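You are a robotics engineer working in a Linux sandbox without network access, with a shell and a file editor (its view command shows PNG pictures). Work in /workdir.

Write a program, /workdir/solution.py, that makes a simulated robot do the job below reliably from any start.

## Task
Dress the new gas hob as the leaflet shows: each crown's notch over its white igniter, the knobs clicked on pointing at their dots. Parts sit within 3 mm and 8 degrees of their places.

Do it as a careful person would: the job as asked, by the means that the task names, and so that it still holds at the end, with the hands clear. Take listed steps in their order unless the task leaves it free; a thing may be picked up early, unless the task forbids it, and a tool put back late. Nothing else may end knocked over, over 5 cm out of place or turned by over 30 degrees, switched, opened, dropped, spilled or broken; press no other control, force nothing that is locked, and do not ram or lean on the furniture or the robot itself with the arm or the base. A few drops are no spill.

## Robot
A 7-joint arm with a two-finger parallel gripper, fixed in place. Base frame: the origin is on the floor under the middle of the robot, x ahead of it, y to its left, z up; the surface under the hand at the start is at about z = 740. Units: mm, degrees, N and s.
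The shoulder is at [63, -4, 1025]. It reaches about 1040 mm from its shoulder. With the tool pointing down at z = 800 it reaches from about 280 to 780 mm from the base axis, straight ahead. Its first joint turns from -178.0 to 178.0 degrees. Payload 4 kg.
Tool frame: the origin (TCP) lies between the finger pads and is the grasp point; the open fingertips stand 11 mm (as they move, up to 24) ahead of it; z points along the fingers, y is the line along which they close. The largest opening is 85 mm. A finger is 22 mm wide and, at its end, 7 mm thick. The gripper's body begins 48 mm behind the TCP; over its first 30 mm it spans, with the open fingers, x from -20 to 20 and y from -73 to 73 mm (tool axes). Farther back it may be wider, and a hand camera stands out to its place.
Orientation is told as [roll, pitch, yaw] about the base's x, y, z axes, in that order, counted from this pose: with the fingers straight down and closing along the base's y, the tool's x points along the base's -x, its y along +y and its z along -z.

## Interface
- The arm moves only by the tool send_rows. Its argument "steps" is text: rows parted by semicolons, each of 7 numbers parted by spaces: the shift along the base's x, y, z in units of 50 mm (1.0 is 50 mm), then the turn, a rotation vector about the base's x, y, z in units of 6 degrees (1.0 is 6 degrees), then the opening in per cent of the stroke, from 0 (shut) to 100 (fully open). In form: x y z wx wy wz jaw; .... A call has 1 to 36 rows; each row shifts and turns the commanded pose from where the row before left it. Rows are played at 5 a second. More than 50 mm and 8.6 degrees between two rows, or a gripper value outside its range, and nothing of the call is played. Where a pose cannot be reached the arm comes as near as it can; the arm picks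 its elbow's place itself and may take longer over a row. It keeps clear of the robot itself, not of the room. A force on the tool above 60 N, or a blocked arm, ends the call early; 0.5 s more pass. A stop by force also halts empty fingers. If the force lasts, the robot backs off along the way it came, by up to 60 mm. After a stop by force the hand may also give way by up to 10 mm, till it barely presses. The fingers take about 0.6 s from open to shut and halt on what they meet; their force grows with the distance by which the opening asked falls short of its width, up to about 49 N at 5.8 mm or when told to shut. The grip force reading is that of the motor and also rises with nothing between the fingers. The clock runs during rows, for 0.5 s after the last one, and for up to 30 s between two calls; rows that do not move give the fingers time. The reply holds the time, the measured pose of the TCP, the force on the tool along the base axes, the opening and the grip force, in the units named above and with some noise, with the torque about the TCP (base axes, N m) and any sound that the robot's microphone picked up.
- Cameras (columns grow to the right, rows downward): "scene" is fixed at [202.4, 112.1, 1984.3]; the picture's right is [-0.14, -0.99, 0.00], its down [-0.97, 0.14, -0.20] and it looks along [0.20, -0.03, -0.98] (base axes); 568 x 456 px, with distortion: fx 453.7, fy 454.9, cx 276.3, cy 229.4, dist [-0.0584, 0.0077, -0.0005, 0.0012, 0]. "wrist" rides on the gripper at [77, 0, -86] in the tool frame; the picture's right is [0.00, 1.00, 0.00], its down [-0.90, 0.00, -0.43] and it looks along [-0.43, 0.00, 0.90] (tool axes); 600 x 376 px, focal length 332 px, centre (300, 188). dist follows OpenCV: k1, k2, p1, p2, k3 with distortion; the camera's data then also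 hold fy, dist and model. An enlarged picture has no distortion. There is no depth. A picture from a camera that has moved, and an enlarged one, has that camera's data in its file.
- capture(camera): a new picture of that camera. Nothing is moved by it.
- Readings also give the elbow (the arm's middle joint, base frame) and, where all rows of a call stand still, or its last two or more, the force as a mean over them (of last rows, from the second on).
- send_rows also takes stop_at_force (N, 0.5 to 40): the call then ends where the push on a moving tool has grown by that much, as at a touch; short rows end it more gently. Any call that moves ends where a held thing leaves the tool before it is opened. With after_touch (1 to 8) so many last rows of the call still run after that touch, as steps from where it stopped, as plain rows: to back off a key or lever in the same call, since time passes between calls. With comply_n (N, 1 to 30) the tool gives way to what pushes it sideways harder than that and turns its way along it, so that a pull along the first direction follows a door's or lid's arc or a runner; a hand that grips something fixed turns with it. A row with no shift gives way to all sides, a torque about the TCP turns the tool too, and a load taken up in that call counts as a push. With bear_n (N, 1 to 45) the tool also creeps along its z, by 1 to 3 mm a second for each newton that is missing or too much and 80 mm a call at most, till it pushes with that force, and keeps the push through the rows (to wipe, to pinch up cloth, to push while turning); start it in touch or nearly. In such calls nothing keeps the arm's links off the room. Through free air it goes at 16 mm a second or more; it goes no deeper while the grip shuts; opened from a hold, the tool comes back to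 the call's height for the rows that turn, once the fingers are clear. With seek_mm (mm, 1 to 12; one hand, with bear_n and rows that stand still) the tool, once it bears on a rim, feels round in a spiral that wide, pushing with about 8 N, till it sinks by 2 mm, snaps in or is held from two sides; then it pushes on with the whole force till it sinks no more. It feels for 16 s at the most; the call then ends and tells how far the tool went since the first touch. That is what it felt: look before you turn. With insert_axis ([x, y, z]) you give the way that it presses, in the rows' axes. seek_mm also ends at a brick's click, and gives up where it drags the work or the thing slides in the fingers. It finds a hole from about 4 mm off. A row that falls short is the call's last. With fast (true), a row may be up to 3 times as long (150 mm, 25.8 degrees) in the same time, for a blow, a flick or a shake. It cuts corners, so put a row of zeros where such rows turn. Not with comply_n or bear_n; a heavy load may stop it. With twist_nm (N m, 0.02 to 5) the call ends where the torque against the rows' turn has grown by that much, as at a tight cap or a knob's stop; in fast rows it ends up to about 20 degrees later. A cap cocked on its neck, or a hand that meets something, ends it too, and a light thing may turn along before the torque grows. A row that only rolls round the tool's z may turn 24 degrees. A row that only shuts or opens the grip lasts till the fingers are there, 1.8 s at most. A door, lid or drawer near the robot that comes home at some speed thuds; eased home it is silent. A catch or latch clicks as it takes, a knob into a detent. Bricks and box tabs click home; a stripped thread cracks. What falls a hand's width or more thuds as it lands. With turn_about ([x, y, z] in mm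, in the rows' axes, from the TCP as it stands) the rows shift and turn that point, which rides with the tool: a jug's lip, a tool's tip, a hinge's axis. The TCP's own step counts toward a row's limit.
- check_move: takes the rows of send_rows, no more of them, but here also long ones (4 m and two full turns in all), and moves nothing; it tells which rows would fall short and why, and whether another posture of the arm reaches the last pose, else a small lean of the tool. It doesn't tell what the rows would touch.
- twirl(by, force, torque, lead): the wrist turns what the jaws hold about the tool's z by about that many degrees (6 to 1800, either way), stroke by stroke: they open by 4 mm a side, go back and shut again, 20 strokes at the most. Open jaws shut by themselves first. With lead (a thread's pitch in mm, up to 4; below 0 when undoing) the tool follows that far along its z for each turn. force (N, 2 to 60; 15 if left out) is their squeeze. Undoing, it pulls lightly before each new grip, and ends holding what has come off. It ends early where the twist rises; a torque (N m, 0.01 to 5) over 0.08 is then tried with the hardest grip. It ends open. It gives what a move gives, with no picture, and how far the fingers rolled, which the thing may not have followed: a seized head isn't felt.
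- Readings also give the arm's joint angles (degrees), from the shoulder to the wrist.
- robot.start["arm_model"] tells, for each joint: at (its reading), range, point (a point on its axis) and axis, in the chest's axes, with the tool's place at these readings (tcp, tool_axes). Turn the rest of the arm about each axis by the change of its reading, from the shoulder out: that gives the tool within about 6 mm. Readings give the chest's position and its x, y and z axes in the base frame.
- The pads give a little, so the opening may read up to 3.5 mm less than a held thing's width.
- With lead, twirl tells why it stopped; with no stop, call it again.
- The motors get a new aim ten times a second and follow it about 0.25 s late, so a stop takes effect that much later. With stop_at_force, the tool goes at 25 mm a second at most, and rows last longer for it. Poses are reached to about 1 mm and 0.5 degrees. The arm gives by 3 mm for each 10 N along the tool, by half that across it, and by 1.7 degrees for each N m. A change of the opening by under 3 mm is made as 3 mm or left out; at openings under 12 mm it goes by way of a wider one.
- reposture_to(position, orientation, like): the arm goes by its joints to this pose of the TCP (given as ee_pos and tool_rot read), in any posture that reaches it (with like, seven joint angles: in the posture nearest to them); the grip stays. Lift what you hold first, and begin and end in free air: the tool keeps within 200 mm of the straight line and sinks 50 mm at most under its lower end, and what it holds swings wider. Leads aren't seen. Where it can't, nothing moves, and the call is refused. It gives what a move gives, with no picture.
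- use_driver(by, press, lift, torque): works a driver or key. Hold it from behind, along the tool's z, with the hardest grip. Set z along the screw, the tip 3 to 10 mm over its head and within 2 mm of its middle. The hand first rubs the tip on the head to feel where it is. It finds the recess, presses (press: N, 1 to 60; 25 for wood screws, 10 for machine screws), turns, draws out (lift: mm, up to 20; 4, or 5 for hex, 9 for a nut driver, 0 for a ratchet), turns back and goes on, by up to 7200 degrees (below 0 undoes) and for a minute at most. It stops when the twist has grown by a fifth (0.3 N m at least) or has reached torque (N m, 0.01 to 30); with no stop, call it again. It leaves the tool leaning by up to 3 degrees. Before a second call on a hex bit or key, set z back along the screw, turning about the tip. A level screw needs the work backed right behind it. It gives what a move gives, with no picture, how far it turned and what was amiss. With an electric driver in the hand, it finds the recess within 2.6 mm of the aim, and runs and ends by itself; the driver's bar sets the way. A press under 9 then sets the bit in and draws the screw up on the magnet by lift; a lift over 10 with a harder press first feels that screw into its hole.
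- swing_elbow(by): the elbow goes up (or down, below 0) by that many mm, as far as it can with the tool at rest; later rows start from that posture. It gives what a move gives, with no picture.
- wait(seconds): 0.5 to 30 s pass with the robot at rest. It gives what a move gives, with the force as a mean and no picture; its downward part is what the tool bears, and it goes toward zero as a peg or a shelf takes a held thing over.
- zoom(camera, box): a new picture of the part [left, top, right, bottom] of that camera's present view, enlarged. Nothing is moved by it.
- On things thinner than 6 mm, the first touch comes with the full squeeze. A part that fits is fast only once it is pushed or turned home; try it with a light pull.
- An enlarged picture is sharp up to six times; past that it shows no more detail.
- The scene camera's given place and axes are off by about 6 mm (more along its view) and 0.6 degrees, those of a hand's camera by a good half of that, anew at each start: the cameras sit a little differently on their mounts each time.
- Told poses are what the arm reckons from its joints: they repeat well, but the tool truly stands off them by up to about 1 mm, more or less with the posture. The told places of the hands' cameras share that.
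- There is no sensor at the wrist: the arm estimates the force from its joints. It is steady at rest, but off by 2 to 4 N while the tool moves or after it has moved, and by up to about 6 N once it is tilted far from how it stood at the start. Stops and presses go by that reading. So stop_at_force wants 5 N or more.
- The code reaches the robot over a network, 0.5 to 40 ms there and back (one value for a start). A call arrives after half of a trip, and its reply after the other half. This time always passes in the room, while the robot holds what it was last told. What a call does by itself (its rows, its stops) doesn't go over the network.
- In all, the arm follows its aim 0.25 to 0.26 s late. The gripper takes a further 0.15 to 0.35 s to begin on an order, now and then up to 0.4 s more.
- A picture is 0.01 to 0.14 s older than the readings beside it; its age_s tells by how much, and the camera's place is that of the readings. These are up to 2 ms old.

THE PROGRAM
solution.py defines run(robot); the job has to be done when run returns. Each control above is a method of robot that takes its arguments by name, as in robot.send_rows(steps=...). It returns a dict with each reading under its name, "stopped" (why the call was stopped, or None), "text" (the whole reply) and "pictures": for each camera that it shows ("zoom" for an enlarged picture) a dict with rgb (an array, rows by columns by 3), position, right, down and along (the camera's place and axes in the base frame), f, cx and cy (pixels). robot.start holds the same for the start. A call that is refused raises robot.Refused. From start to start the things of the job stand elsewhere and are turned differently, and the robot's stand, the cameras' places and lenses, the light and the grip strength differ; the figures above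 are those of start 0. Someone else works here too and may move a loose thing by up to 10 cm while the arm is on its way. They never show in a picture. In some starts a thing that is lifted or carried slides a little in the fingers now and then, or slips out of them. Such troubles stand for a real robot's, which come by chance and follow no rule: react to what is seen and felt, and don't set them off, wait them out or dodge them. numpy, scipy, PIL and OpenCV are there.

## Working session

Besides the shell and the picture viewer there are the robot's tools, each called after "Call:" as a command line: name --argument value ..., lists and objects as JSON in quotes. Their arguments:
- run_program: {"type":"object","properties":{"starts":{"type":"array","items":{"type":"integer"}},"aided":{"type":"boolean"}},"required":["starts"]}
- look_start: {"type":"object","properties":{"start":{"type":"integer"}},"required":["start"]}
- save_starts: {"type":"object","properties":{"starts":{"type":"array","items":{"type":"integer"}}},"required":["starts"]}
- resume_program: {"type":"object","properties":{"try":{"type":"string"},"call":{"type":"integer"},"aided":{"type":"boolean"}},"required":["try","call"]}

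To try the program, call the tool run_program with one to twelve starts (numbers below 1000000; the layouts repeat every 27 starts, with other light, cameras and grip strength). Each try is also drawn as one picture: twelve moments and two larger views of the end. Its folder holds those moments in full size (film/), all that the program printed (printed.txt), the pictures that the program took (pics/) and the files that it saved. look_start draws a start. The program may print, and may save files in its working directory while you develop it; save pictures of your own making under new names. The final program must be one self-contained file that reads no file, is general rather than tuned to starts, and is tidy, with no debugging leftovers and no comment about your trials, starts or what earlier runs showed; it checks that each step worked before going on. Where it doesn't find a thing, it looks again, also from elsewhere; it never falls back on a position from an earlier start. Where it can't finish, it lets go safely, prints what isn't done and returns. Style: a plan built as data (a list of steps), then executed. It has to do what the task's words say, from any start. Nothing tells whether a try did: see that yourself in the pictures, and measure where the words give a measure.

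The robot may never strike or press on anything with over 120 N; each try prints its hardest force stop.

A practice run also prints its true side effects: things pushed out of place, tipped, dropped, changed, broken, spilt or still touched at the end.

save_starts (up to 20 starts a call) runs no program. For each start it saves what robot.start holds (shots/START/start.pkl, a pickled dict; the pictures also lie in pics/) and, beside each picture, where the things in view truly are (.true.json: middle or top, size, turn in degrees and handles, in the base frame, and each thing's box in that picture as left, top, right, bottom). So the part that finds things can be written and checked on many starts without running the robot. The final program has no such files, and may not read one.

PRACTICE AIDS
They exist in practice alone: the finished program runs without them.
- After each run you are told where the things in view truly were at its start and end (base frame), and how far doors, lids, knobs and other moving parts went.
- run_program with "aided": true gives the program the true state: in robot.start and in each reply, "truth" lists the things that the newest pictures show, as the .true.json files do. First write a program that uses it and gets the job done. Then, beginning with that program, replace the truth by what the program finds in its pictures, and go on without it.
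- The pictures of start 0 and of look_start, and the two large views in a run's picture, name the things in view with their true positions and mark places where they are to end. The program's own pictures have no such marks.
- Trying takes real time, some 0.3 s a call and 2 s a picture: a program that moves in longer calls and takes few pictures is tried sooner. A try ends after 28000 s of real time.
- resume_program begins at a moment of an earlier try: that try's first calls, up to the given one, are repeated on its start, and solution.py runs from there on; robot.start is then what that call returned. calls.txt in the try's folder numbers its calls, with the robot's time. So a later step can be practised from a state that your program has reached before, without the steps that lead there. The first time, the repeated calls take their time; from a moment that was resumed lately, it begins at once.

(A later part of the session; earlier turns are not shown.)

```bash
cd /workdir; cat src/g_job.py
```

```text
# ---------------------------------------------------------------- the job

ATTEMPTS = 8        # for each step of the plan


@dataclass(eq=False)
class Seat:
    """A part's place in the hob's frame, and the height above it at which the part first meets the hob."""
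    kind: Kind
    pose: np.ndarray
    mouth: float
    part: Part = None

    def places(self, hob):
        return turned_copies(hob @ self.pose, self.kind.period)


def misfit(kind, place, pose):
    """How far a part is beside and above a place, and by how much it is tipped and turned."""
    miss = inverse(place) @ pose
    return np.hypot(*miss[:2, 3]), miss[2, 3], lean(miss), abs(heading(miss)) if kind.period else 0.0


class Fitter:
    def __init__(self, robot):
        self.arm, self.scene = Arm(robot), None
        self.held, self.grip = None, None
        self.hold = None        # the held part's pose in the tool frame
        self.seats = []         # those that should be filled by now
        self.vacated = []       # radius and pose of the parts that have been taken off the table
        self.mislaid = []       # parts that are no longer at their last known pose
        self.last_seen = {}     # for each kind, the last such pose
        self.hob_moved = False

    # ---- moving and looking

    def travel(self, goal):
        arm = self.arm
        body = hand_points(max(arm.width, arm.jaw * STROKE / 100))
        if self.held:
            body = np.vstack([body, apply(self.hold, self.held.kind.outline())])
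        solids = self.scene.solids(self.held) + self.scene.ground if self.scene else []
        stopped = arm.play(route(arm.pose, goal, body, solids, 30 if self.held else 46))
        self.check_hold()
        if stopped:
            raise Trouble(f"the arm was stopped on its way ({stopped})")

    def rise(self, height=RISE):
        self.arm.line(raised(self.arm.pose, self.arm.pose[2, 3] + height), 20)

    def face(self, point, distance, **choices):
        """Brings the camera over the point; tells whether there is a way to."""
        tool = viewpoint(point, distance, self.scene.solids() if self.scene else [], **choices)
        if tool is not None:
            self.arm.jaw = 100.0
            self.travel(tool)
            self.arm.square_up()
        return tool is not None

    def look_at(self, point, distance, **choices):
        """A picture of the point from above, in a list that is empty if there is no way to take it."""
        return [self.arm.picture()] if self.face(point, distance, **choices) else []

    def look_round(self, point, distance, detail=None):
        """Pictures of the point from three sides; close-ups of the points in detail, if any are given."""
        return [picture if detail is None else self.arm.close_up(picture, detail)
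                for twists in ((-85, -55, -30), (0,), (85, 55, 30))
                for picture in self.look_at(point, distance, twists=twists, tilts=(10, 0, 25, 33, 41, 49, 57))]

    def overview(self, hob, turned=0):
        """Pictures of the table left of, behind and right of the hob."""
        return [picture for x, y, tilt in ((-380, 130, 28), (0, 300, 38), (430, 70, 25))
                for picture in self.look_at(apply(hob, (x, y, -PLATE_HEIGHT)), 600, twists=(turned, 0),
                                            tilts=(tilt, 36, 44, 52))]

    def touch(self, point):
        """The height at which the shut fingertips meet the surface near this point."""
        arm, tool = self.arm, shift(*point) @ shift(z=tip_reach(0)) @ attitude(azimuth(point) + 180)
        arm.jaw = 0.0
        self.travel(shift(z=RISE) @ tool)
        arm.line(shift(z=18) @ tool)
        touched = arm.feel(shift(z=-12) @ tool, 7, 2.0)
        height = arm.pose[2, 3] - tip_reach(0) - 0.3
        self.rise(120)
        return height if touched else None

    def locate_hob(self):
        for out, swing in itertools.product((480, 600), (0, 35, -35, 70, -70, 105, -105)):
            for picture in self.look_at(apply(shift(*SHOULDER[:2]) @ turn(z=swing), (out, 0, TABLE)), 600):
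                hob = find_hob(picture, TABLE + PLATE_HEIGHT)
                if hob is not None:
                    yield hob

    def survey(self):
        """Finds the hob, the camera's true seat, the leaflet and the loose parts."""
        arm = self.arm
        self.rise(max(0.0, 1120 - arm.pose[2, 3]))
        arm.square_up()
        for hob in self.locate_hob():
            wide = self.overview(hob)
            near = self.look_round(apply(hob, (0, 20, 0)), 350)
            hob, mount, score = calibrate(wide + near, hob, 10)
            if score > 0.4:
                break
        else:
            raise Trouble("the hob is nowhere to be seen")
        height = self.touch(apply(hob, (89, 46, 0)))
        if height is not None and abs(height - hob[2, 3]) < 4:
            hob, mount, _ = calibrate(wide + near, shift(z=height - hob[2, 3]) @ hob, 0.05)
        note('hob', hob[:3, 3], heading(hob), 'touch', height, 'mount', mount[:3, 3], score)
        arm.mount = mount
        for picture in wide:
            picture.pose = picture.told @ mount
        self.scene = Scene(hob, wide)
        self.scene.scan(wide)
        note('parts', len(self.scene.parts), 'leaflet', self.scene.leaflet is not None)

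    def follow_hob(self):
        """Finds the hob anew after it has been moved."""
        scene = self.scene
        for hob in itertools.chain([scene.hob], self.locate_hob()):
            hob = shift(z=scene.hob[2, 3] - hob[2, 3]) @ hob
            pictures = self.look_round(apply(hob, (0, 20, 0)), 420)
            hob, score = settle(pictures, HOB, hob, (6, 6, 0, 0, 0, 1.5), (8, 5, 3, 2, 1, 0.6, 0.4))
            note('follow hob', hob[:3, 3], heading(hob), score)
            if score > 0.35:
                scene.move_hob(hob)
                self.hob_moved = False
                return
        raise Trouble("the hob is nowhere to be seen")

    def search(self, kind):
        """Looks over the table and the hob, from other sides too, until no part of this kind is missing."""
        scene = self.scene
        for turned in (0, 50, -50):
            if scene.lacks(kind):
                note('search', kind.name)
                scene.scan(self.overview(scene.hob, turned) + self.look_at(scene.hob[:3, 3], 480), [kind])
        spots = [scene.hob @ shift(2 * TRACE * x, 2 * TRACE * y) for x in np.arange(-2.5, 3) for y in (-1, 0, 1, 2)]
        for spot in sorted(spots, key=lambda spot: apart(spot, self.last_seen.get(kind, scene.hob))):
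            if scene.lacks(kind) and distance_out(spot[:3, 3]) > 200:
                self.trace(kind, spot)

    def trace(self, kind, near):
        """Looks round this pose for a part, however it has come to lie; close-ups have to bear a find out."""
        scene, farther = self.scene, 100 * (kind is SUPPORT)
        pictures = self.look_round((*near[:2, 3], scene.level_under(near)), 320 + farther)
        for suspect in scene.suspects(pictures, kind, near) if pictures else []:
            note('suspect', kind.name, suspect.centre[:3, 3], lean(suspect.pose), suspect.belief)
            middle = suspect.centre[:3, 3]
            close_ups = self.look_round(middle, 240 + farther, middle + ring(kind.radius + 16, 0))
            part = scene.either_way_up(close_ups, kind, suspect.pose)
            if part and part.belief > 0.4:
                note('traced', kind.name, part.centre[:3, 3], heading(part.pose), lean(part.pose), part.belief)
                scene.add(part)
                break
        scene.scan(pictures)

    def sight(self, kind, pose, doubt, slacks, marked=True):
        """Measures a part that is near this pose; returns its pose, the fit's score and the whole picture."""
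        whole = self.arm.picture()
        close = self.arm.close_up(whole, apply(pose, kind.outline() * [1.25, 1.25, 1]))
        pose, score = settle([close], kind.shape, pose, (*doubt, 3 * (kind is SUPPORT)), slacks)
        if kind.mark and marked:
            pose, evidence = mark_heading([close], kind, pose, 0.3 if self.held else 0.1)
            note('   mark', evidence)
            pose, _ = settle([close], kind.mark, pose, (0, 0, 0, 0, 0, 2), (0.5, 0.25))
            score *= evidence > 0.3
        if not self.held and shows_belly([close], kind, pose @ kind.tipped(180)):
            score = 0.0
        return pose, score, whole

    def hob_in(self, picture, *others):
        """The hob's pose as this picture shows it, which takes out the arm's own small errors."""
        for kind, pose in [(part.kind, part.pose) for part in self.scene.parts if part.fitted] + list(others):
            for lump in kind.lumps():
                picture.hide(apply(pose, lump))
        below = frame(picture.tool[:3, 3] * [1, 1, 0] + [0, 0, self.scene.hob[2, 3]])

        def place(x):
            return inverse(picture.pose) @ below @ nudge([*x[:3], 0, 0, x[3]]) @ inverse(below) @ self.scene.hob
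        x, score, count = fit([(picture, HOB, place)], (0.8, 0.8, 0.3, 0.15), (1.2, 0.7, 0.4))
        note('   hob_in', x, score, count)
        if score < 0.2 and count > 100:
            self.hob_moved = True
            raise Trouble("the hob isn't where it was")
        return picture.pose @ place(x) if score > 0.4 and count > 40 else self.scene.hob

    # ---- taking a part

    def mislay(self, part, how="has to be found again"):
        """Notes that a part has to be found again; returns that as a trouble."""
        self.scene.parts = [other for other in self.scene.parts if other is not part]
        self.mislaid.append(part)
        self.last_seen[part.kind] = part.pose
        return Trouble(f"the {part.kind.name} {how}")

    def check_hold(self):
        if self.held and self.arm.width < self.held.kind.width - 4.5:
            part, self.held = self.held, None
            part.pose = self.arm.pose @ self.hold
            note('slip', part.pose[:3, 3])
            raise self.mislay(part, "slipped out of the fingers")

    def spare_places(self, part, handy=False):
        """Free places for a part: on the hob's bare plate, or where a part of its size has lain.

        Handy ones are elsewhere than it lies now, and within easy reach.
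        """
        scene, kind = self.scene, part.kind
        places = [pose for radius, pose in self.vacated if radius > kind.radius - 15]
        places += [] if kind is SUPPORT or self.hob_moved else [scene.hob @ place for place in PARKING]
        if handy:
            places = [place for place in places
                      if 300 < distance_out(place[:3, 3]) < 640 and apart(place, part.pose) > 40]
        return [copy for place in places for copy in turned_copies(place, kind is SUPPORT and 90)
                if clearance(apply(place, kind.outline()), scene.solids(part, scene.over_hob(place))) > 5]

    def choose(self, seat, parts):
        """The part to take and its grip, and whether it can go straight to its seat in that grip."""
        scene, options = self.scene, []
        for part in itertools.filterfalse(scene.tucked_under, parts):
            if lean(part.pose) > OVERTURNED:
                ways = [(righting_grips(part, scene.level_under(part.pose)), None, False)]
            else:
                ways = [(top_grips(part, to_fit=True), seat.places(scene.hob), True),
                        (top_grips(part, to_fit=False), self.spare_places(part, handy=True), False)]
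            untidy = scene.over_hob(part.pose) or not scene.lies_flat(part.pose)
            for grips, places, direct in ways:
                grip, cost = best_grip(scene, part, grips, places)
                if grip:
                    options.append(((not untidy, not direct, cost), part, grip, direct))
                    break
        if not options:
            raise self.drag_clear(parts[0]) if parts else Trouble(f"no {seat.kind.name} is to be seen")
        cost, *choice = min(options, key=lambda option: option[0])
        note('choose', seat.kind.name, choice[0].pose[:3, 3], heading(choice[0].pose), round(heading(choice[1].tool @ DOWN)), round(lean(choice[0].pose @ choice[1].tool @ DOWN)), choice[2], cost[2])
        return choice

    def drag_clear(self, part):
        """Draws a part that can't be gripped toward open ground, under the fingertips; returns that as a trouble."""
        arm, (tool, way) = self.arm, dragging(self.scene, part)
        note('drag', way)
        if tool is not None and part.kind is not SUPPORT:
            arm.jaw = 0.0
            self.travel(shift(z=RISE) @ tool)
            arm.line(shift(z=12) @ tool)
            arm.feel(shift(z=-25) @ tool, 7, 2)
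            arm.wipe(way)
        return self.mislay(part, "lies where it can't be gripped")

    def confirm(self, part):
        """Looks at a loose part and its neighbours; returns those of its kind that are there."""
        scene = self.scene
        found = [other for picture in self.look_at(part.pose[:3, 3], 300)
                 for other in scene.scan([picture], [part.kind] * scene.over_hob(part.pose))]
        if not scene.lies_flat(part.pose):
            return [part]
        found = [other for other in found if other.kind is part.kind and other.overlaps(part)]
        if not found:
            raise self.mislay(part, "is no longer where it was")
        return found

    def aim(self, part):
        """Measures the part that the open hand is over."""
        doubt = (3, 3, 0.5, 0, 0) if self.scene.lies_flat(part.pose) else (3, 3, 1, 1, 1)
        pose, score, _ = self.sight(part.kind, part.pose, doubt, (3, 1.5, 0.8, 0.4))
        note('pick sight', pose[:3, 3], heading(pose), score)
        if score < 0.45 or apart(pose, part.pose) > 8:
            raise self.mislay(part, "is no longer where it was")
        turned, part.pose = abs(wrap(heading(pose) - heading(part.pose))), pose
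        if turned > 20:
            raise Trouble(f"the {part.kind.name} lies turned otherwise")

    def pick(self, part, grip):
        arm, kind = self.arm, part.kind
        arm.jaw = 100 * grip.opening / STROKE
        self.travel(shift(z=RISE) @ part.pose @ grip.tool)
        if lean(part.pose) < OVERTURNED:
            self.aim(part)
        pose = part.pose
        tool = pose @ grip.tool
        arm.line(shift(z=kind.height - kind.hold_above + 16) @ tool)
        if arm.feel(tool, 8):
            if arm.pose[2, 3] - tool[2, 3] > 3:
                raise self.mislay(part, "is in the way of the fingers, or something else is")
            arm.line(shift(z=0.7) @ arm.pose)
        arm.open(0)
        note('gripped', arm.width, gap(arm.pose, tool))
        if abs(arm.width + 1 - kind.width) > 3:
            arm.open(grip.opening)
            raise self.mislay(part, "wasn't between the fingers")
        self.held, self.grip, self.hold, arm.sounds = part, grip, inverse(arm.pose) @ pose, ""
        self.hold[1, 3] = 0.0
        if self.scene.lies_flat(pose) and not self.scene.over_hob(pose):
            self.vacated.append((kind.radius, pose))
        self.rise(50)
        self.check_hold()

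    # ---- setting it down

    def measure_hold(self, landing):
        """Finds how the part sits in the fingers; returns the landing as the same view shows it."""
        kind = self.held.kind
        for doubt, slacks in ((2, (3, 1.5, 0.8, 0.4, 0.25)), (8, (8, 5, 3, 1.5, 0.8, 0.4))):
            pose, score, whole = self.sight(kind, self.arm.pose @ self.hold, [doubt] * 5, slacks)
            note('   hold', gap(self.arm.pose @ self.hold, pose), score)
            if score > 0.5:
                break
        if score < 0.35:
            self.arm.play([self.arm.pose])
            self.check_hold()
            raise Trouble(f"the {kind.name} can't be made out in the fingers")
        self.hold = inverse(self.arm.pose) @ pose
        return self.hob_in(whole, (kind, pose)) @ inverse(self.scene.hob) @ landing

    def align(self, landing, mouth):
        """Brings the held part just over its landing; returns the tool's pose for setting it down."""
        arm, kind = self.arm, self.held.kind
        for _ in range(4):
            seen = self.measure_hold(landing)
            aside, above, tipped, turned = misfit(kind, seen, arm.pose @ self.hold)
            note('   miss', aside, above, tipped, turned)
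            if aside > 25:
                raise Trouble(f"the {kind.name} has come far from its seat")
            if aside < 0.7 and above < mouth + 8 and tipped < 1.2 and turned < 0.6:
                break
            arm.line(shift(z=mouth + 5) @ seen @ inverse(self.hold), 10)
            self.check_hold()
        return seen @ inverse(self.hold)

    def insert(self, seat):
        """Lowers the held part into its seat; a part that stays on the rim is lifted and tried again."""
        arm, scene, kind = self.arm, self.scene, seat.kind
        landing, _ = best_landing(self.grip, seat.places(scene.hob), scene.solids(self.held, on_hob=True))
        self.travel(shift(z=seat.mouth + 22) @ landing @ inverse(self.hold))
        for trial in range(4):
            arm.feel(shift(z=-6) @ self.align(landing, seat.mouth), 12, 3)
            if trial % 2:
                arm.seek()
            self.check_hold()
            aside, above, tipped, turned = misfit(kind, self.measure_hold(landing), arm.pose @ self.hold)
            note('lowered', aside, above, tipped, turned, arm.state['force'], arm.sounds)
            sunk = above + 0.8 * kind.radius * math.radians(tipped) < seat.mouth - 2
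            tips_down = scene.body.clearance(apply(arm.pose, hand_points(arm.width))) < 1
            if turned < 3.5 and (sunk and aside < 2.2 or tips_down and aside < 1.2):
                self.held.pose = landing
                return
            self.rise(seat.mouth + 8)
            self.check_hold()
        raise Trouble(f"the {kind.name} doesn't go into its seat")

    def let_go(self):
        part, self.held = self.held, None
        self.arm.open(part.kind.width + 13)
        self.rise()

    def put_aside(self, handy=False):
        """Puts the held part down on a spare place, or failing that right where it is.

        An overturned part is set down as nearly upright as the hand can, so that it topples the rest of the way.
        """
        arm, scene, part = self.arm, self.scene, self.held
        places, solids = self.spare_places(part, handy), scene.solids(part, on_hob=True)
        if lean(part.pose) > OVERTURNED:
            leans = (0, 15, 30, 90, 180) if part.kind is KNOB else (30, 40, 48, 54, 60, 66, 72, 180)
            places, solids = leaning_copies(self.grip, places, leans), solids + scene.ground
        landing, _ = best_landing(self.grip, places, solids)
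        note('aside', landing is not None and (landing[:3, 3].round().tolist(), round(lean(landing)), round(lean(landing @ self.grip.tool @ DOWN))).__repr__())
        if landing is not None:
            self.travel(shift(z=22) @ landing @ inverse(self.hold))
        arm.feel(shift(z=-200 if landing is None else -37) @ arm.pose, 8)
        self.check_hold()
        part.pose = arm.pose @ self.hold if landing is None else landing
        self.let_go()
        if not scene.lies_flat(part.pose):
            self.mislay(part)

    def click_on(self, knob):
        """Presses the held knob home; if it slides in the fingers instead, the shut fingertips finish the push."""
        arm = self.arm
        arm.press(3.5)
        self.let_go()
        if "snap" not in arm.sounds:
            top = shift(*knob.pose[:3, 3]) @ shift(z=KNOB.height + tip_reach(0)) @ attitude(heading(arm.pose @ DOWN))
            arm.open(0)
            arm.line(shift(z=12) @ top)
            arm.feel(shift(z=-5) @ top, 8, 2)
            arm.press(6)
            arm.jaw = 100.0
            self.rise()
        if "snap" not in arm.sounds:
            raise Trouble("the knob doesn't click on")

    def inspect(self, part):
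        """Whether a part sits well in its seat, as seen from where the hand is."""
        pose, score, whole = self.sight(part.kind, part.pose, [2] * 5, (3, 1.5, 0.8, 0.4), marked=part.kind is KNOB)
        seen = self.hob_in(whole, (part.kind, pose)) @ inverse(self.scene.hob) @ part.pose
        aside, above, tipped, turned = misfit(part.kind, seen, pose)
        note('PLACED' if not part.fitted else 'REVIEWED', part.kind.name, aside, above, tipped, turned, score, self.arm.sounds)
        return score > 0.35 and aside < 2.8 and above < 3.5 and tipped < 3.5 and turned < 7

    def sits_well(self, part):
        """Looks at a part in its seat; a doubt has to be borne out from another side."""
        return self.inspect(part) or any(self.face(part.pose[:3, 3], 220, twists=twists) and self.inspect(part)
                                         for twists in ((60, 30, 0), (-60, -30)))

    # ---- the steps

    def take(self, seat):
        """Picks up a part for the seat, by way of a spare place if it needs a new grip."""
        self.search(seat.kind)
        for _ in range(5):
            part, _, _ = self.choose(seat, self.scene.loose(seat.kind))
            part, grip, direct = self.choose(seat, self.confirm(part))
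            self.pick(part, grip)
            if direct:
                return part
            self.put_aside(handy=True)
            self.recover()
        raise Trouble(f"no grip brings the {seat.kind.name} to its seat")

    def fill(self, seat):
        part = self.take(seat)
        self.insert(seat)
        if seat.kind is KNOB:
            self.click_on(part)
        else:
            self.let_go()
        if not self.sits_well(part):
            raise self.mislay(part, "doesn't sit well")
        part.fitted, seat.part = True, part

    def review(self, near=None):
        """Checks the fitted parts that show, or those near a pose; a part that is out of its seat is due again."""
        for seat in reversed(self.seats):
            part = seat.part
            if part is None or near is not None and apart(part.pose, near) > 200:
                continue
            covered = any(other is not part and other.kind is not SUPPORT and other.overlaps(part)
                          and other.pose[2, 3] > part.pose[2, 3] for other in self.scene.parts)
            if not covered and self.face(part.pose[:3, 3], 220) and not self.sits_well(part):
                part.fitted, seat.part = False, None
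                print(self.mislay(part, "is out of its seat"))

    def recover(self):
        """Frees the hand, finds the mislaid parts, and checks what they may have fallen on."""
        if self.held:
            self.put_aside()
        if self.hob_moved:
            self.follow_hob()
        while self.mislaid:
            part = self.mislaid.pop()
            if self.scene.lacks(part.kind):
                self.trace(part.kind, part.pose)
            self.review(part.pose)

    def fit(self, *seats):
        """Fills these seats, and before them any earlier one that has come empty."""
        self.seats += [seat for seat in seats if seat not in self.seats]
        while empty := [seat for seat in self.seats if seat.part is None]:
            self.fill(empty[0])

    def check_all(self):
        self.review()
        self.recover()
        self.fit()

    def persist(self, action, arguments):
        """Does a step of the plan; after a trouble it sets things right and tries again."""
        for _ in range(ATTEMPTS):
            try:
                self.recover()
                return action(self, *arguments)
            except (Trouble, self.arm.robot.Refused) as trouble:
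                print(f"{trouble}; trying again")
                note('TROUBLE', trouble)
                self.rise(40)
        raise Trouble(f"a step hasn't worked in {ATTEMPTS} attempts")

    def withdraw(self):
        """Sets down anything still held and lifts the hand clear."""
        try:
            if self.held:
                self.put_aside()
            if self.scene:
                self.face(self.scene.hob[:3, 3], 450)
        except (Trouble, self.arm.robot.Refused):
            if self.held:
                self.arm.feel(shift(z=-200) @ self.arm.pose, 8)
                self.let_go()
            self.rise()


def make_plan():
    """The steps in the leaflet's order: what each is for, its action and the action's arguments."""
    burners, spindles = BURNERS.items(), SPINDLES.items()
    seats = [
        *[(f"set the {size} crown on its burner, notch over the igniter", Seat(CROWNS[size], shift(*at, 1), 9))
          for size, at in burners],
        *[(f"lay the {size} cap on its crown", Seat(CAPS[size], shift(*at, 13.7), 6)) for size, at in burners],
        *[(f"lay a bezel round the {side} spindle", Seat(BEZEL, shift(*at, 0), 7)) for side, at in spindles],
        *[(f"click a knob onto the {side} spindle, pointing at its dot", Seat(KNOB, shift(*at, 9), 12))
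          for side, at in spindles],
        *[(f"stand a pan support over the {size} burner", Seat(SUPPORT, shift(*at, 0), 6)) for size, at in burners],
    ]
    return [("find the hob and its parts", Fitter.survey, ()),
            *[(text, Fitter.fit, (seat,)) for text, seat in seats],
            ("check the finished hob", Fitter.check_all, ())]


def run(robot):
    fitter, plan = Fitter(robot), make_plan()
    for number, (_, action, arguments) in enumerate(plan):
        try:
            fitter.persist(action, arguments)
        except (Trouble, robot.Refused) as trouble:
            print(f"Stopped: {trouble}. Not done:")
            for later, (text, _, seats) in enumerate(plan):
                if later >= number or any(seat.part is None for seat in seats):
                    print(f"- {text}")
            break
    else:
        print("The hob is dressed.")
    fitter.withdraw()
```

```bash
cd /workdir; cat src/e_arm.py src/f_grip.py
```

```text
# ---------------------------------------------------------------- the arm

SHOULDER = np.array([60.0, 0.0, 1025.0])
UPPER_ARM, FOREARM, HAND = 420.8, 314.4, 309.5
STROKE = 85.3
DOWN = frame(rotation=np.diag([-1.0, 1.0, -1.0]))
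CAMERA, CAMERA_LINE = np.array([76.8, 0.0, -86.1]), np.array([-0.429, 0.0, 0.903])


class Trouble(Exception):
    """Something didn't work as planned."""


def attitude(yaw, tilt=0.0):
    """Fingers down, tipped by tilt toward the camera's side."""
    return turn(z=yaw) @ turn(y=tilt) @ DOWN


def azimuth(point):
    return math.degrees(math.atan2(point[1] - SHOULDER[1], point[0] - SHOULDER[0]))


def distance_out(point):
    return math.hypot(point[0] - SHOULDER[0], point[1] - SHOULDER[1])


def twist(tool):
    """The hand's turn away from the middle of its range, where the camera is on the far side."""
    return wrap(heading(tool @ DOWN) - azimuth(tool[:3, 3]) - 180)


def in_reach(tool, spare=0.0):
    return 255 + spare < math.dist(tool[:3, 3] - HAND * tool[:3, 2], SHOULDER) < 731 - spare


def posture(tool, spare=0.0):
    """Joint angles for this pose with the elbow up, or None if it is out of comfortable reach."""
    if not in_reach(tool, spare) or abs(twist(tool)) > 165 - spare:
        return None
    wrist = tool[:3, 3] - HAND * tool[:3, 2] - SHOULDER
    span = np.linalg.norm(wrist)
    elbow = math.acos((span ** 2 - UPPER_ARM ** 2 - FOREARM ** 2) / (2 * UPPER_ARM * FOREARM))
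    rise = math.asin(wrist[2] / span) + math.atan2(FOREARM * math.sin(elbow), UPPER_ARM + FOREARM * math.cos(elbow))
    swing, pitch, elbow = math.degrees(math.atan2(wrist[1], wrist[0])), 90 - math.degrees(rise), math.degrees(elbow)
    hand = (turn(y=-pitch - elbow) @ turn(z=-swing) @ tool @ turn(z=180))[:3, :3]
    roll, bend, spin = np.degrees([math.atan2(hand[1, 2], hand[0, 2]), math.acos(np.clip(hand[2, 2], -1, 1)),
                                   math.atan2(hand[2, 1], -hand[2, 0])])
    if not 12 < bend < 114 - spare / 2 or abs(roll) > 100 or abs(swing) > 150:
        return None
    return [swing, pitch, 0.0, elbow, float(-roll), float(bend), float(-spin)]


@lru_cache
def hand_points(width):
    """Points on the fingers, the gripper, the camera and the wrist, in the tool frame."""
    def grid(xs, ys, zs):
        return np.array(np.meshgrid(xs, ys, zs)).reshape(3, -1).T
    tip, half = tip_reach(width), width / 2
    side = np.vstack([grid(np.linspace(-11, 11, 5), [half, half + 7], tip - np.array([0, 6, 14, 24, 38])),
                      grid([-7, 0, 7], [half + 15], tip - np.array([7, 16, 26, 38])),
                      grid([-20, -7, 7, 20], [half + 10, half + 21, half + 32], tip - np.array([44, 58, 74])),
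                      grid([-20, 0, 20], [0, 20, 40, 62], [-48, -78]),
                      grid([45, 65, 85, 105], [8, 26], [-68, -92, -116])])
    wrist = [ring(radius, z, 12) for radius, z in ((42, -85), (46, -115), (72, -145), (72, -185), (50, -230),
                                                   (55, -280), (55, -330))]
    return np.vstack([side, side * [1, -1, 1], *wrist])


def between(start, goal, share, arc=False):
    """The pose this share of the way along a straight line, or an arc about the shoulder."""
    position = start[:3, 3] + share * (goal[:3, 3] - start[:3, 3])
    spin = 0.0
    if arc:
        swing = azimuth(goal[:3, 3]) - azimuth(start[:3, 3])
        spin = twist(goal) - twist(start) + swing
        out = distance_out(start[:3, 3]) * (1 - share) + distance_out(goal[:3, 3]) * share
        position[:2] = SHOULDER[:2] + apply(turn(z=azimuth(start[:3, 3]) + share * swing), (out, 0, 0))[:2]
    rest = Rotation.from_matrix((inverse(start) @ turn(z=-spin) @ goal)[:3, :3]).as_rotvec(degrees=True)
    return frame(position, (turn(z=share * spin) @ start @ turn(*(share * rest)))[:3, :3])


def gap(start, goal):
    """The shift and the rotation vector from one pose to another."""
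    return (goal[:3, 3] - start[:3, 3],
            Rotation.from_matrix(goal[:3, :3] @ start[:3, :3].T).as_rotvec(degrees=True))


def leg(start, goal, pace, arc=False, ease=True):
    """Poses for the rows of one leg, at most pace mm and 8 degrees apart, easing in and out."""
    marks = [between(start, goal, share, arc) for share in np.linspace(0, 1, 7)]
    steps = [gap(a, b) for a, b in zip(marks, marks[1:])]
    rows = 6 * max(max(np.linalg.norm(move) / pace, np.linalg.norm(spin) / 8) for move, spin in steps)
    if rows < 1e-6:
        return []
    count = math.ceil(rows + (2 if ease and rows > 0.4 else 0))
    speeds = np.minimum(np.minimum(np.arange(count), np.arange(count)[::-1]) + 1, 3) if ease else np.ones(count)
    return [between(start, goal, share, arc) for share in np.cumsum(speeds) / speeds.sum()]


class Arm:
    def __init__(self, robot):
        self.robot, self.jaw, self.sounds = robot, 100.0, ""
        self.read(robot.start)
        camera = camera_pose(robot.start["pictures"]["wrist"])
        self.bias = shift(*(apply(self.pose, CAMERA) - camera[:3, 3]))      # from the pictures' frame to the readings'
        self.from_camera = inverse(self.bias @ camera) @ self.pose
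        self.mount = np.eye(4)      # the wrist camera's true pose in its told one

    def read(self, reply):
        rotation = Rotation.from_euler("xyz", reply["tool_rot"], degrees=True).as_matrix()
        self.state, self.width = reply, reply["grip_width"]
        self.sounds += str(reply.get("heard", ""))
        self.pose = frame(reply["ee_pos"], rotation) @ DOWN

    def play(self, poses, **options):
        """Leads the tool through the poses; returns why it stopped early, if it did."""
        for batch in np.array_split(np.array(poses), math.ceil(len(poses) / 36)):
            steps = [gap(start, goal) for start, goal in zip([self.pose, *batch], batch)]
            rows = [" ".join(f"{value:.4f}" for value in (*move / 50, *spin / 6, self.jaw)) for move, spin in steps]
            self.read(self.robot.send_rows(steps=";".join(rows), **options))
            if self.state["stopped"]:
                return self.state["stopped"]
            if max(map(np.linalg.norm, gap(self.pose, batch[-1]))) > 8:
                return "it fell short"
        return None

    def line(self, goal, pace=30.0):
        return self.play(leg(self.pose, goal, pace) + [goal])

    def feel(self, goal, force, pace=4.0):
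        """Moves straight until the push has grown by force; tells whether it was stopped."""
        return self.play(leg(self.pose, goal, pace, ease=False), stop_at_force=force) is not None

    def seek(self):
        """Feels round on a rim until the held part sinks in."""
        self.play([self.pose] * 3, bear_n=12, seek_mm=3, insert_axis=[0, 0, -1])

    def wipe(self, way):
        """Shifts by this vector while bearing lightly on what the fingertips touch."""
        self.play([self.pose] * 3 + leg(self.pose, shift(*way) @ self.pose, 3, ease=False), bear_n=8)

    def press(self, travel):
        """Pushes straight down, by at most travel, until something snaps; then eases off."""
        start, resting = self.pose[2, 3], self.state["force"][2]
        for _ in range(12):
            push = self.state["force"][2] - resting
            if "snap" in self.sounds or push > 50 or start - self.pose[2, 3] > travel:
                break
            self.play([shift(z=-2.5 if push < 40 else -1.5) @ self.pose])
        self.play([shift(z=max(0.1, (self.state["force"][2] - resting) / 3)) @ self.pose])

    def open(self, width):
        self.jaw = float(np.clip(100 * width / STROKE, 0, 100))
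        self.play([self.pose])

    def square_up(self):
        """Brings the elbow back up and the wrist into the middle of its range, at the same place."""
        tool, joints = self.pose, self.state["joint angles"]
        if abs(twist(tool)) > 120:
            tool = shift(*tool[:3, 3]) @ attitude(azimuth(tool[:3, 3]) + 180 + math.copysign(100, joints[6]))
        elif abs(joints[2]) < 30:
            return
        like = posture(tool)
        if like is not None:
            angles = Rotation.from_matrix((tool @ DOWN)[:3, :3]).as_euler("xyz", degrees=True)
            try:
                self.read(self.robot.reposture_to(position=tool[:3, 3].tolist(), orientation=angles.tolist(), like=like))
            except self.robot.Refused:
                pass

    def picture(self):
        raw = self.robot.capture(camera="wrist")["pictures"]["wrist"]
        self.pose = self.bias @ camera_pose(raw) @ self.from_camera
        return Picture(raw, self.pose, self.width, self.mount, self.bias)

    def close_up(self, whole, points):
        """An enlarged picture of these points, which the whole picture from this pose shows."""
        size = np.array(whole.rgb.shape[1::-1], float)
        pixels = np.clip(whole.project(points), 0, size)
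        half = size / 2 * np.clip(((np.ptp(pixels, axis=0) + 16) / size).max(), 1 / 5, 1)
        middle = np.clip((pixels.min(0) + pixels.max(0)) / 2, half, size - half)
        reply = self.robot.zoom(camera="wrist", box=[int(round(v)) for v in (*(middle - half), *(middle + half))])
        return Picture(reply["pictures"]["zoom"], self.pose, self.width, self.mount, self.bias)


def camera_over(point, distance, yaw, tilt):
    """The tool pose from which the wrist camera looks at the point."""
    pose = attitude(yaw, tilt)
    return shift(*(np.asarray(point) - apply(pose, CAMERA + distance * CAMERA_LINE))) @ pose


# ---------------------------------------------------------------- choosing grips and ways

RISE = 65.0     # the hand comes down onto a part, and leaves it, over this height
PARKING = [shift(x, y) for x, y in ((205, -95), (-205, -95), (89, 46), (-89, 46))]     # bare spots of the hob
STEEPEST = {"crown": 24, "cap": 48, "bezel": 48, "knob": 8, "support": 48}    # the tilt with which a part is fitted


@dataclass(eq=False)
class Grip:
    """A way to hold a part: the tool's pose in the part's frame, and a cost for its drawbacks."""
    kind: Kind
    tool: np.ndarray
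    handicap: float

    @property
    def opening(self):
        return self.kind.width + (20 if self.kind is SUPPORT else 13)


def top_grips(part, to_fit):
    """Grips from a part's top; a tilted pad's low corner just passes the axis.

    Those with which it is to be fitted have no finger on a crown's notch.
    """
    kind, steepest = part.kind, STEEPEST[part.kind.family] if to_fit else 48
    yaws = np.arange(0, 360, 90 if kind is SUPPORT else 10) - (0 if kind.period else heading(part.pose))
    for tilt, yaw in itertools.product(range(0, steepest + 1, 8), yaws):
        angle = math.radians(tilt)
        corner, short = (0, 34) if kind is SUPPORT else (11, min(11 * math.cos(angle), 1.2 / math.tan(angle + 1e-6)))
        tool = (turn(z=yaw) @ shift(short, 0, kind.hold_above) @ attitude(0, tilt)
                @ shift(corner, 0, -tip_reach(kind.width)))
        from_notch = abs(wrap(yaw, 180)) if kind.family == "crown" else 90
        if from_notch > 35 or not to_fit:
            yield Grip(kind, tool, tilt / 2 + max(0, 60 - from_notch) / 3)


def righting_grips(part, level):
    """Grips across an overturned part; the farther the hand leans toward the part's top, the better."""
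    kind, tip = part.kind, tip_reach(part.kind.width)
    yaws = math.degrees(math.atan2(part.pose[1, 2], part.pose[0, 2])) + np.arange(0, 360, 10)
    for yaw, tilt, aside in itertools.product(yaws, (0, 16, 32, 44, 52, 58, 64, 70, -16, -32), (0, 5, -5)):
        tool = shift(*apply(part.pose, (0, 0, kind.waist + aside))) @ attitude(yaw, tilt) @ shift(z=8 - tip)
        lowest = apply(tool, [(-11, 0, tip), (11, 0, tip)])[:, 2].min()
        tool = inverse(part.pose) @ shift(z=max(0, level + 1.5 - lowest)) @ tool
        if abs(tool[2, 1]) < 0.1 and (aside == 0 or lean(part.pose) < 180 - OVERTURNED):
            yield Grip(kind, tool, 3 * lean(tool @ DOWN) + 3 * abs(aside))


def strain(tool, opening, solids, least_room=1):
    """How awkward it is to bring the hand straight down to this pose; infinite if it can't be done."""
    joints, lifted = posture(tool, 8), posture(shift(z=RISE) @ tool, 2)
    if joints is None or lifted is None:
        return math.inf
    hand = apply(tool, hand_points(opening))
    room = clearance(np.vstack([hand, hand + [0, 0, 6], hand + [0, 0, 25]]), solids)
    if room < least_room:
        return math.inf
    return abs(joints[4]) / 15 + 0.6 * max(0, 35 - lifted[3]) + max(0, 14 - room) ** 2 / 3


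def least(options, floor, extra):
    """The option with the lowest cost, and that cost: the sum of a floor and an extra that is slow to reckon."""
    best = (None, math.inf)
    for low, option in sorted(((floor(option), option) for option in options), key=lambda pair: pair[0]):
        if low >= best[1]:
            break
        best = min(best, (option, low + extra(option)), key=lambda pair: pair[1])
    return best


def turned_copies(pose, period):
    return [pose @ turn(z=yaw) for yaw in np.arange(0, 360, period or 15)]


def leaning_copies(grip, places, leans):
    """The places with the part tipped about the line between the fingers, resting on its lowest point."""
    kind, poses = grip.kind, []
    for angle in (*leans, *np.negative(leans)):
        pose = turn(*(angle * grip.tool[:3, 1])) @ shift(z=-kind.waist)
        pose = shift(z=-apply(pose, kind.outline())[:, 2].min()) @ pose
        poses += [place @ pose for place in places if place[2, :3] @ (pose @ grip.tool)[:3, 2] < -0.25]
    return poses


def best_landing(grip, places, solids):
    """The place at which a part in this grip is most easily and most nearly upright set down, and its cost."""
    return least(places, lambda pose: abs(twist(pose @ grip.tool)) / 12 + 3 * lean(pose),
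                 lambda pose: strain(pose @ grip.tool, grip.opening, solids))


def best_grip(scene, part, grips, places=None):
    """The easiest grip that lifts the part, and sets it down at one of the places if any are given, and its cost."""
    around = scene.solids(part, on_hob=scene.over_hob(part.pose))
    landing = scene.solids(part, on_hob=True)

    def floor(grip):
        tool = part.pose @ grip.tool
        return grip.handicap + abs(twist(tool)) / 12 + 60 * abs(tool[2, 1])

    def extra(grip):
        tool = part.pose @ grip.tool
        hand = apply(tool, hand_points(grip.opening))
        if clearance(hand, scene.ground) < -1 or clearance(hand[hand_points(grip.opening)[:, 2] < -45], scene.ground) < 7:
            return math.inf
        lifting = strain(tool, grip.opening, around, 1 if scene.lies_flat(part.pose) else 3)
        return lifting + (best_landing(grip, places, landing)[1] if places is not None and lifting < math.inf else 0)
    return least(grips, floor, extra)


def dragging(scene, part):
    """The pose in which the shut fingertips rest on a part, or None, and the shift that takes it to open ground."""
    solids, outline = scene.solids(part, scene.over_hob(part.pose)), apply(part.pose, part.kind.outline())
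    top = shift(*part.centre[:2, 3], outline[:, 2].max())
    tools = [top @ attitude(yaw, tilt) @ shift(z=-tip_reach(0)) for yaw in range(0, 360, 15) for tilt in (0, 20, 40)]
    tool, _ = least(tools, lambda tool: abs(twist(tool)) / 12 + lean(tool @ DOWN), lambda tool: strain(tool, 0, solids))
    return tool, max(ring(30, 0, 16), key=lambda way: sum(clearance(outline + share * way, solids) for share in (0.3, 1)))


def drawn_in(pose, by):
    """The pose brought nearer to the arm's base, if it is far out."""
    by = np.clip(distance_out(pose[:3, 3]) - 480, 0, by)
    return shift(*apply(turn(z=azimuth(pose[:3, 3])), (-by, 0, 0))) @ pose


def raised(pose, top, spare=0.0):
    """The pose lifted toward this height, as far as the arm reaches."""
    lifted = (shift(z=lift) @ pose for lift in np.arange(top - pose[2, 3], 0, -10))
    return next((each for each in lifted if in_reach(each, spare)), pose)


def detours(start, goal):
    """The corners of ways between two poses, from the lowest and straightest to the highest and most drawn in."""
    low = max(start[2, 3], goal[2, 3])
    for tops in [(start[2, 3], goal[2, 3])] + [(top, top) for top in np.arange(low, max(low + 1, 1250), 20)]:
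        ends = [raised(pose, top, 8) for pose, top in zip((start, goal), tops)]
        for inward in (0, 120, 240):
            inner = [drawn_in(shift(z=top - pose[2, 3]) @ pose, inward) for pose, top in zip((start, goal), tops)]
            yield [ends[0], *inner, ends[1]]


def route(start, goal, body, solids, pace):
    """Row poses from start to goal along the first clear way, preferably one that is easy on the joints."""
    room = min(clearance(apply(pose, body), solids) for pose in (start, goal))
    for margin in (np.clip(room - 1, 8, 16), 5):
        awkward = None
        for stops in detours(start, goal):
            legs = list(itertools.pairwise(stops))
            across = [pose for ends in legs for pose in leg(*ends, 12, arc=True, ease=False)]
            if (all(in_reach(pose, -3) for pose in across)
                    and all(clearance(apply(pose, body), solids) > margin for pose in across)):
                poses = [*leg(start, stops[0], pace), *[pose for ends in legs for pose in leg(*ends, pace, arc=True)],
                         *leg(stops[-1], goal, pace), goal]
                if all(posture(pose) is not None for pose in across[1::3]):
                    return poses
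                awkward = awkward or poses
        if awkward:
            return awkward
    raise Trouble("there is no clear way")


def viewpoint(point, distance, solids, twists=(0, 30, -30, 60, -60), tilts=(25, 33, 41, 49, 57, 15)):
    """A reachable, free tool pose from which the camera looks at the point, or None."""
    for turned, tilt in itertools.product(twists, tilts):
        tool = camera_over(point, distance, azimuth(point) + 180 + turned, tilt)
        if posture(tool, 6) is not None and clearance(apply(tool, hand_points(STROKE)), solids) > 25:
            return tool
    return None
```

```bash
cd /workdir; cat src/b_vision.py dev/hook.py dev/exp_inject.py dev/exp_resume.py; cat dev/rep.py; ls runs | tail -20
```

```text
# ---------------------------------------------------------------- pictures and edge fitting

def camera_pose(raw):
    axes = np.array([raw["right"], raw["down"], raw["along"]], float).T
    return frame(raw["position"], Rotation.from_matrix(axes).as_matrix())


class Picture:
    """A wrist picture with its camera: pose (camera to base), focal length and centre."""

    def __init__(self, raw, tool, width, mount, bias):
        self.rgb = np.asarray(raw["rgb"])[..., :3].astype(np.float32)
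        self.f, self.centre = float(raw["f"]), np.array([raw["cx"], raw["cy"]], float) - 0.5
        self.told = bias @ camera_pose(raw)
        self.pose, self.tool = self.told @ mount, tool
        self.log = np.log(cv2.GaussianBlur(self.rgb, (0, 0), 0.7) + 20.0)
        self.free = np.ones(self.rgb.shape[:2], np.uint8)
        for box in finger_boxes(width):
            self.hide(apply(tool, box))

    def project(self, points, pose=None):
        pose = self.pose if pose is None else pose
        c = (points - pose[:3, 3]) @ pose[:3, :3]
        return self.centre + self.f * c[..., :2] / np.maximum(c[..., 2:], 5.0)

    def hide(self, points):
        """Leaves the outline of these base-frame points out of every fit."""
        outline = cv2.convexHull(np.clip(self.project(points), -2e4, 2e4).astype(np.int32))
        cv2.fillConvexPoly(self.free, outline, 0)

    def without(self, lumps):
        """A copy of the picture in which the outlines of these groups of points are hidden."""
        picture = copy.copy(self)
        picture.free = self.free.copy()
        for points in lumps:
            picture.hide(points)
        return picture

    def shows(self, pixels):
        return sample(self.free, pixels, cv2.INTER_NEAREST) > 0

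    def sees(self, kind, pose):
        """The share of a part's top that is in the picture."""
        return float(self.shows(self.project(apply(pose, kind.face))).mean())

    def edges(self, pixels, normals, reach):
        """Offsets and strengths of the colour edges within reach pixels along each normal."""
        span = int(min(reach, 60)) + 3
        steps = np.arange(-span, span + 1, dtype=float)
        line = pixels[:, None] + steps[:, None] * normals[:, None]
        along = normals[:, None, ::-1] * [1, -1]
        values = sum(sample(self.log, line + k * along) for k in (-1.2, 0, 1.2)) / 3
        slope = values[:, 2:] - values[:, :-2]
        grey = slope.mean(2, keepdims=True)
        size = np.sqrt(grey[..., 0] ** 2 + ((slope - grey) ** 2).sum(2))
        seen = self.shows(line)
        before, here, after = size[:, :-2], size[:, 1:-1], size[:, 2:]
        peak = (here > before) & (here >= after) & seen[:, :-4] & seen[:, 4:]
        shift = 0.5 * (before - after) / np.minimum(before - 2 * here + after, -1e-6)
        strength = np.where(peak, here ** 2 / (here ** 2 + EDGE_CONTRAST ** 2), 0.0)
        return steps[2:-2] + np.clip(shift, -0.5, 0.5), strength


def sample(image, pixels, mode=cv2.INTER_LINEAR):
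    grid = np.asarray(pixels, np.float32)
    flat = grid.reshape(-1, 2)
    rows = np.concatenate([flat, np.zeros((-len(flat) % 1000, 2), np.float32)]).reshape(-1, 1000, 2)
    if not len(rows):
        return np.zeros(grid.shape[:-1] + image.shape[2:], image.dtype)
    values = cv2.remap(image, rows[..., 0], rows[..., 1], mode)
    return values.reshape((-1,) + image.shape[2:])[:len(flat)].reshape(grid.shape[:-1] + image.shape[2:])


class Shape:
    """Edge points with their tangents, and the solids that can hide them."""

    def __init__(self, outline_only=False):
        self.points, self.tangents, self.solids = np.zeros((0, 3)), np.zeros((0, 3)), []
        self.probes = np.geomspace(0.3, 60, 22)
        if outline_only:
            self.probes = np.r_[self.probes, -self.probes]

    def add(self, points, tangents):
        self.points = np.vstack([self.points, points])
        self.tangents = np.vstack([self.tangents, tangents])

    def circle(self, radius, z, at=(0, 0), skip=None):
        count = int(np.clip(radius * 3, 16, 72))
        angle = (np.arange(count) + 0.5) * 2 * np.pi / count
        cos, sin = np.cos(angle), np.sin(angle)
        points = np.c_[at[0] + radius * cos, at[1] + radius * sin, np.full(count, z)]
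        keep = np.ones(count, bool) if skip is None else ~skip(points)
        self.add(points[keep], np.c_[-sin, cos, 0 * cos][keep])

    def path(self, stops, spacing=2.0):
        for start, end in zip(np.array(stops[:-1], float), np.array(stops[1:], float)):
            length = np.linalg.norm(end - start)
            count = max(2, round(length / spacing))
            share = (np.arange(count)[:, None] + 1) / (count + 1)
            self.add(start + share * (end - start), np.tile((end - start) / length, (count, 1)))

    def lathe(self, profile, at=(0, 0), edges=None, cut=None):
        """A turned solid from its (radius, z) outline; its first `edges` corners show as edges."""
        for radius, z in profile[:edges]:
            if radius > 0:
                self.circle(radius, z, at, cut)

        def holds(points):
            radius, z = np.hypot(points[..., 0] - at[0], points[..., 1] - at[1]), points[..., 2]
            inside = np.zeros(z.shape, bool)
            for (r0, z0), (r1, z1) in zip(profile, profile[1:] + profile[:1]):
                if z0 != z1:
                    inside ^= ((z0 > z) != (z1 > z)) & (radius < r0 + (z - z0) * (r1 - r0) / (z1 - z0))
            return inside if cut is None else inside & ~cut(points)
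        self.solids.append(holds)

    def block(self, low, high):
        self.solids.append(lambda points: ((points > low) & (points < high)).all(-1))

    def seen_from(self, eye, chosen):
        """Those of the chosen edge points that the shape itself doesn't hide from the eye."""
        points = self.points[chosen]
        way = eye - points
        way /= np.linalg.norm(way, axis=1, keepdims=True)
        rays = points[:, None] + self.probes[:, None] * way[:, None]
        hidden = np.zeros(len(points), bool)
        for holds in self.solids:
            hidden |= holds(rays).any(1)
        return chosen[~hidden]


class Sighting:
    """The edges that one picture offers near a shape, which place(x) sets in the camera's frame."""

    def __init__(self, picture, shape, place, x, slack):
        def pixels_of(points, values):
            return picture.project(apply(place(values), points), np.eye(4))
        ahead = apply(place(x), shape.points)[:, 2]
        chosen = np.flatnonzero((ahead > 20) & picture.shows(pixels_of(shape.points, x)))
        chosen = shape.seen_from(inverse(place(x))[:3, 3], chosen)
        self.points = shape.points[chosen]
        self.pixels = pixels_of(self.points, x)
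        run = pixels_of(self.points + 0.1 * shape.tangents[chosen], x) - self.pixels
        normals = run[:, ::-1] * [1, -1] / np.maximum(np.linalg.norm(run, axis=1, keepdims=True), 1e-9)
        self.slopes = np.stack([((pixels_of(self.points, x + step) - self.pixels) * normals).sum(1) / 1e-3
                                for step in np.eye(len(x)) * 1e-3], 1)
        self.spread = np.maximum(slack * picture.f / ahead[chosen], 0.6)[:, None]
        self.offsets, self.strength = picture.edges(self.pixels, normals, 3 * self.spread.max(initial=1))

    def pull(self, change):
        """For each edge point, where the picture wants it and how surely."""
        miss = (self.offsets - (self.slopes @ change)[:, None]) / self.spread
        weight = self.strength * np.exp(-0.5 * miss ** 2)
        total = weight.sum(1)
        return (weight * self.offsets).sum(1) / (total + 1e-9), total, weight.max(1)


def fit(views, doubt, slacks, start=None):
    """Fits the values x that lay each (picture, shape, place) onto its picture's edges.

    doubt is each value's likely distance from zero; slacks are the shrinking search widths.
    Returns x, the share of edge points that found an edge, and their number.
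    """
    prior = np.diag(1 / np.asarray(doubt, float) ** 2)
    x = np.zeros(len(doubt)) if start is None else np.array(start, float)
    for slack in slacks:
        sightings = [Sighting(*view, x, slack) for view in views]
        change = np.zeros(len(x))
        for _ in range(8):
            matrix, vector = prior.copy(), -prior @ x
            for sighting in sightings:
                aim, total, _ = sighting.pull(change)
                weighed = sighting.slopes.T * (total / (total + 0.25) / (2 * sighting.spread[:, 0]) ** 2)
                matrix += weighed @ sighting.slopes
                vector += weighed @ aim
            change = np.linalg.solve(matrix, vector)
        x = x + change
    found = np.concatenate([sighting.pull(change)[2] for sighting in sightings])
    return x, float(found.mean()) if len(found) else 0.0, len(found)


import pickle as _pickle, traceback as _tb
_LOG = []
class _Spy:
    def __init__(s, r): s.r = r; s.start = r.start; s.Refused = r.Refused; s.n = 0; s.l = r.start; s.f = open('trace.txt', 'w')
    def __getattr__(s, name):
        def call(**kw):
            s.n += 1
            r = getattr(s.r, name)(**kw)
            if name in ('capture', 'zoom'):
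                pic = dict(r['pictures'][kw['camera'] if name == 'capture' else 'zoom'])
                pic['rgb'] = cv2.imencode('.png', np.ascontiguousarray(pic['rgb']))[1]
                _LOG.append(dict(tag=f'{s.n}', pic=pic, p=s.l['ee_pos'], rot=s.l['tool_rot'], w=s.l['grip_width'], truth=r.get('truth'), cam=kw['camera']))
                print(s.n, name, len(_LOG) - 1, file=s.f)
            else:
                s.l = r
                extra = {k: v for k, v in r.items() if k not in ('stopped', 'text', 'clock', 'ee_pos', 'tool_rot', 'force', 'moment', 'grip_width', 'finger_force', 'joint angles', 'elbow', 'chest position', 'chest axes', 'pictures', 'truth', "joints allow a turn about the tool's z of")}
                print(s.n, r['clock'], name[:4], kw.get('steps', '').count(';') + 1, {k: v for k, v in kw.items() if k not in ('steps', 'like', 'position', 'orientation')} or '', r['ee_pos'], r['tool_rot'], 'F', r['force'], 'w', r['grip_width'], 'q', [round(q) for q in r['joint angles']], (r['stopped'] or '')[:110], extra or '', file=s.f)
            s.f.flush()
            return r
        return call
_run = run
def run(robot):
    global _SPY
    _SPY = _Spy(robot)
    try:
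        _run(_SPY)
    finally:
        _pickle.dump(_LOG, open('log.pkl', 'wb'))
def note(*a):
    print('   #', *[np.round(x, 2).tolist() if isinstance(x, (np.ndarray, float, tuple)) else x for x in a], file=_SPY.f)

import random as _random
_travel, _fill = Fitter.travel, Fitter.fit
def _inject(self, goal):
    if self.held and getattr(self, '_budget', 0) and np.linalg.norm((goal - self.arm.pose)[:2, 3]) > 60:
        self._budget -= 1
        arm = self.arm
        body = np.vstack([hand_points(arm.width), apply(self.hold, self.held.kind.outline())])
        poses = route(arm.pose, goal, body, self.scene.solids(self.held) + self.scene.ground, 30)
        k = _random.randint(2, len(poses) - 2)
        poses = poses[:k + 2][-36:] if k < 34 else poses[:36]
        steps = [gap(a, b) for a, b in zip([arm.pose, *poses], poses)]
        wide = 100 * min(85, self.held.kind.width + 14) / STROKE
        rows = [" ".join(f"{v:.4f}" for v in (*m / 50, *s / 6, wide if i >= len(steps) - 3 else 0)) for i, (m, s) in enumerate(steps)]
        arm.read(arm.robot.send_rows(steps=";".join(rows)))
        note('INJ', self.held.kind.name, apply(inverse(self.scene.hob), (arm.pose @ self.hold)[:3, 3]))
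        arm.open(0)
        self.check_hold()
    _travel(self, goal)
Fitter.travel = _inject
_persist = Fitter.persist
def _p(self, action, arguments):
    self._budget = _random.random() < 0.8
    return _persist(self, action, arguments)
Fitter.persist = _p

_survey = Fitter.survey
def _preset(self):
    _survey(self)
    self.mislaid.append(Part(CROWNS['small'], shift(585, -206, 816)))
Fitter.survey = _preset
_plan = make_plan
def make_plan():
    plan = _plan()
    return [plan[0], plan[2]]
_run0 = _run
def _run(robot):
    robot.start = {**robot.wait(seconds=0.5), "pictures": robot.r.capture(camera="wrist")["pictures"]}
    _run0(robot)
import sys,glob,re
for d in sorted(glob.glob(f'/workdir/runs/{sys.argv[1]}*')):
    L=open(d+'/trace.txt').read().split('\n'); print('==',d.split('/')[-1])
    P=[];tilts=[];low=[];slides=0
    for l in L:
        v=[float(x) for x in re.findall(r'-?\d+\.?\d*(?:e-?\d+)?',l)]
        if 'PLACED' in l or 'REVIEWED' in l:
            P+=[v[:5]]*('PLACED' in l)
            if v[0]>1.8 or abs(v[1])>1.3 or v[2]>1.5 or v[3]>2 or v[4]<.55: print(l[:110])
        elif 'TROUBLE' in l or '# traced' in l or '# slip' in l or '# search' in l or '# INJ' in l: print(l[:150], '@call',last)
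        elif '# lowered' in l:
            low.append(v[:4])
            if v[0]>1.8 or v[1]>2.5 or v[2]>1.5 or v[3]>2: print(l[:110],'@call',last)
        elif '# choose' in l: ch=l
        elif '# gripped' in l: tilts.append(ch.split()[-3]+('' if 'True' in ch else 'P'))
        elif '#    hold' in l:
            if max(map(abs,v[:3]))>2.5 or max(map(abs,v[3:6]))>3: slides+=1
            if v[6]<.55: print(l[:110],'@call',last)
        elif '#    mark' in l and v[0]<.5: print(l,'@call',last)
        elif '# pick sight' in l and v[-1]<.55: print(l,'@call',last)
        elif '# parts' in l and ('15' not in l or 'False' in l): print(l)
        elif l[:1].isdigit():
            last=l.split()[0]
            if 'out of reach' in l or ('stopped' in l and 'as was asked' not in l) or ("'heard'" in l and 'snap' not in l): print('   ',l.split()[0],l[l.index('] ',l.index(' q ')):][:190])
    print('   placed',len(P),'lowered',len(low),'slides',slides,'tilts',' '.join(tilts),'calls',last)
016_start6
016_start7
017_start2
018_start4
019_start6
019_start7
020_start10
020_start11
020_start12
020_start13
020_start6
020_start7
020_start9
021_start11
022_start11
023_start11
024_start11
025_start29
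025_start31
025_start37
```

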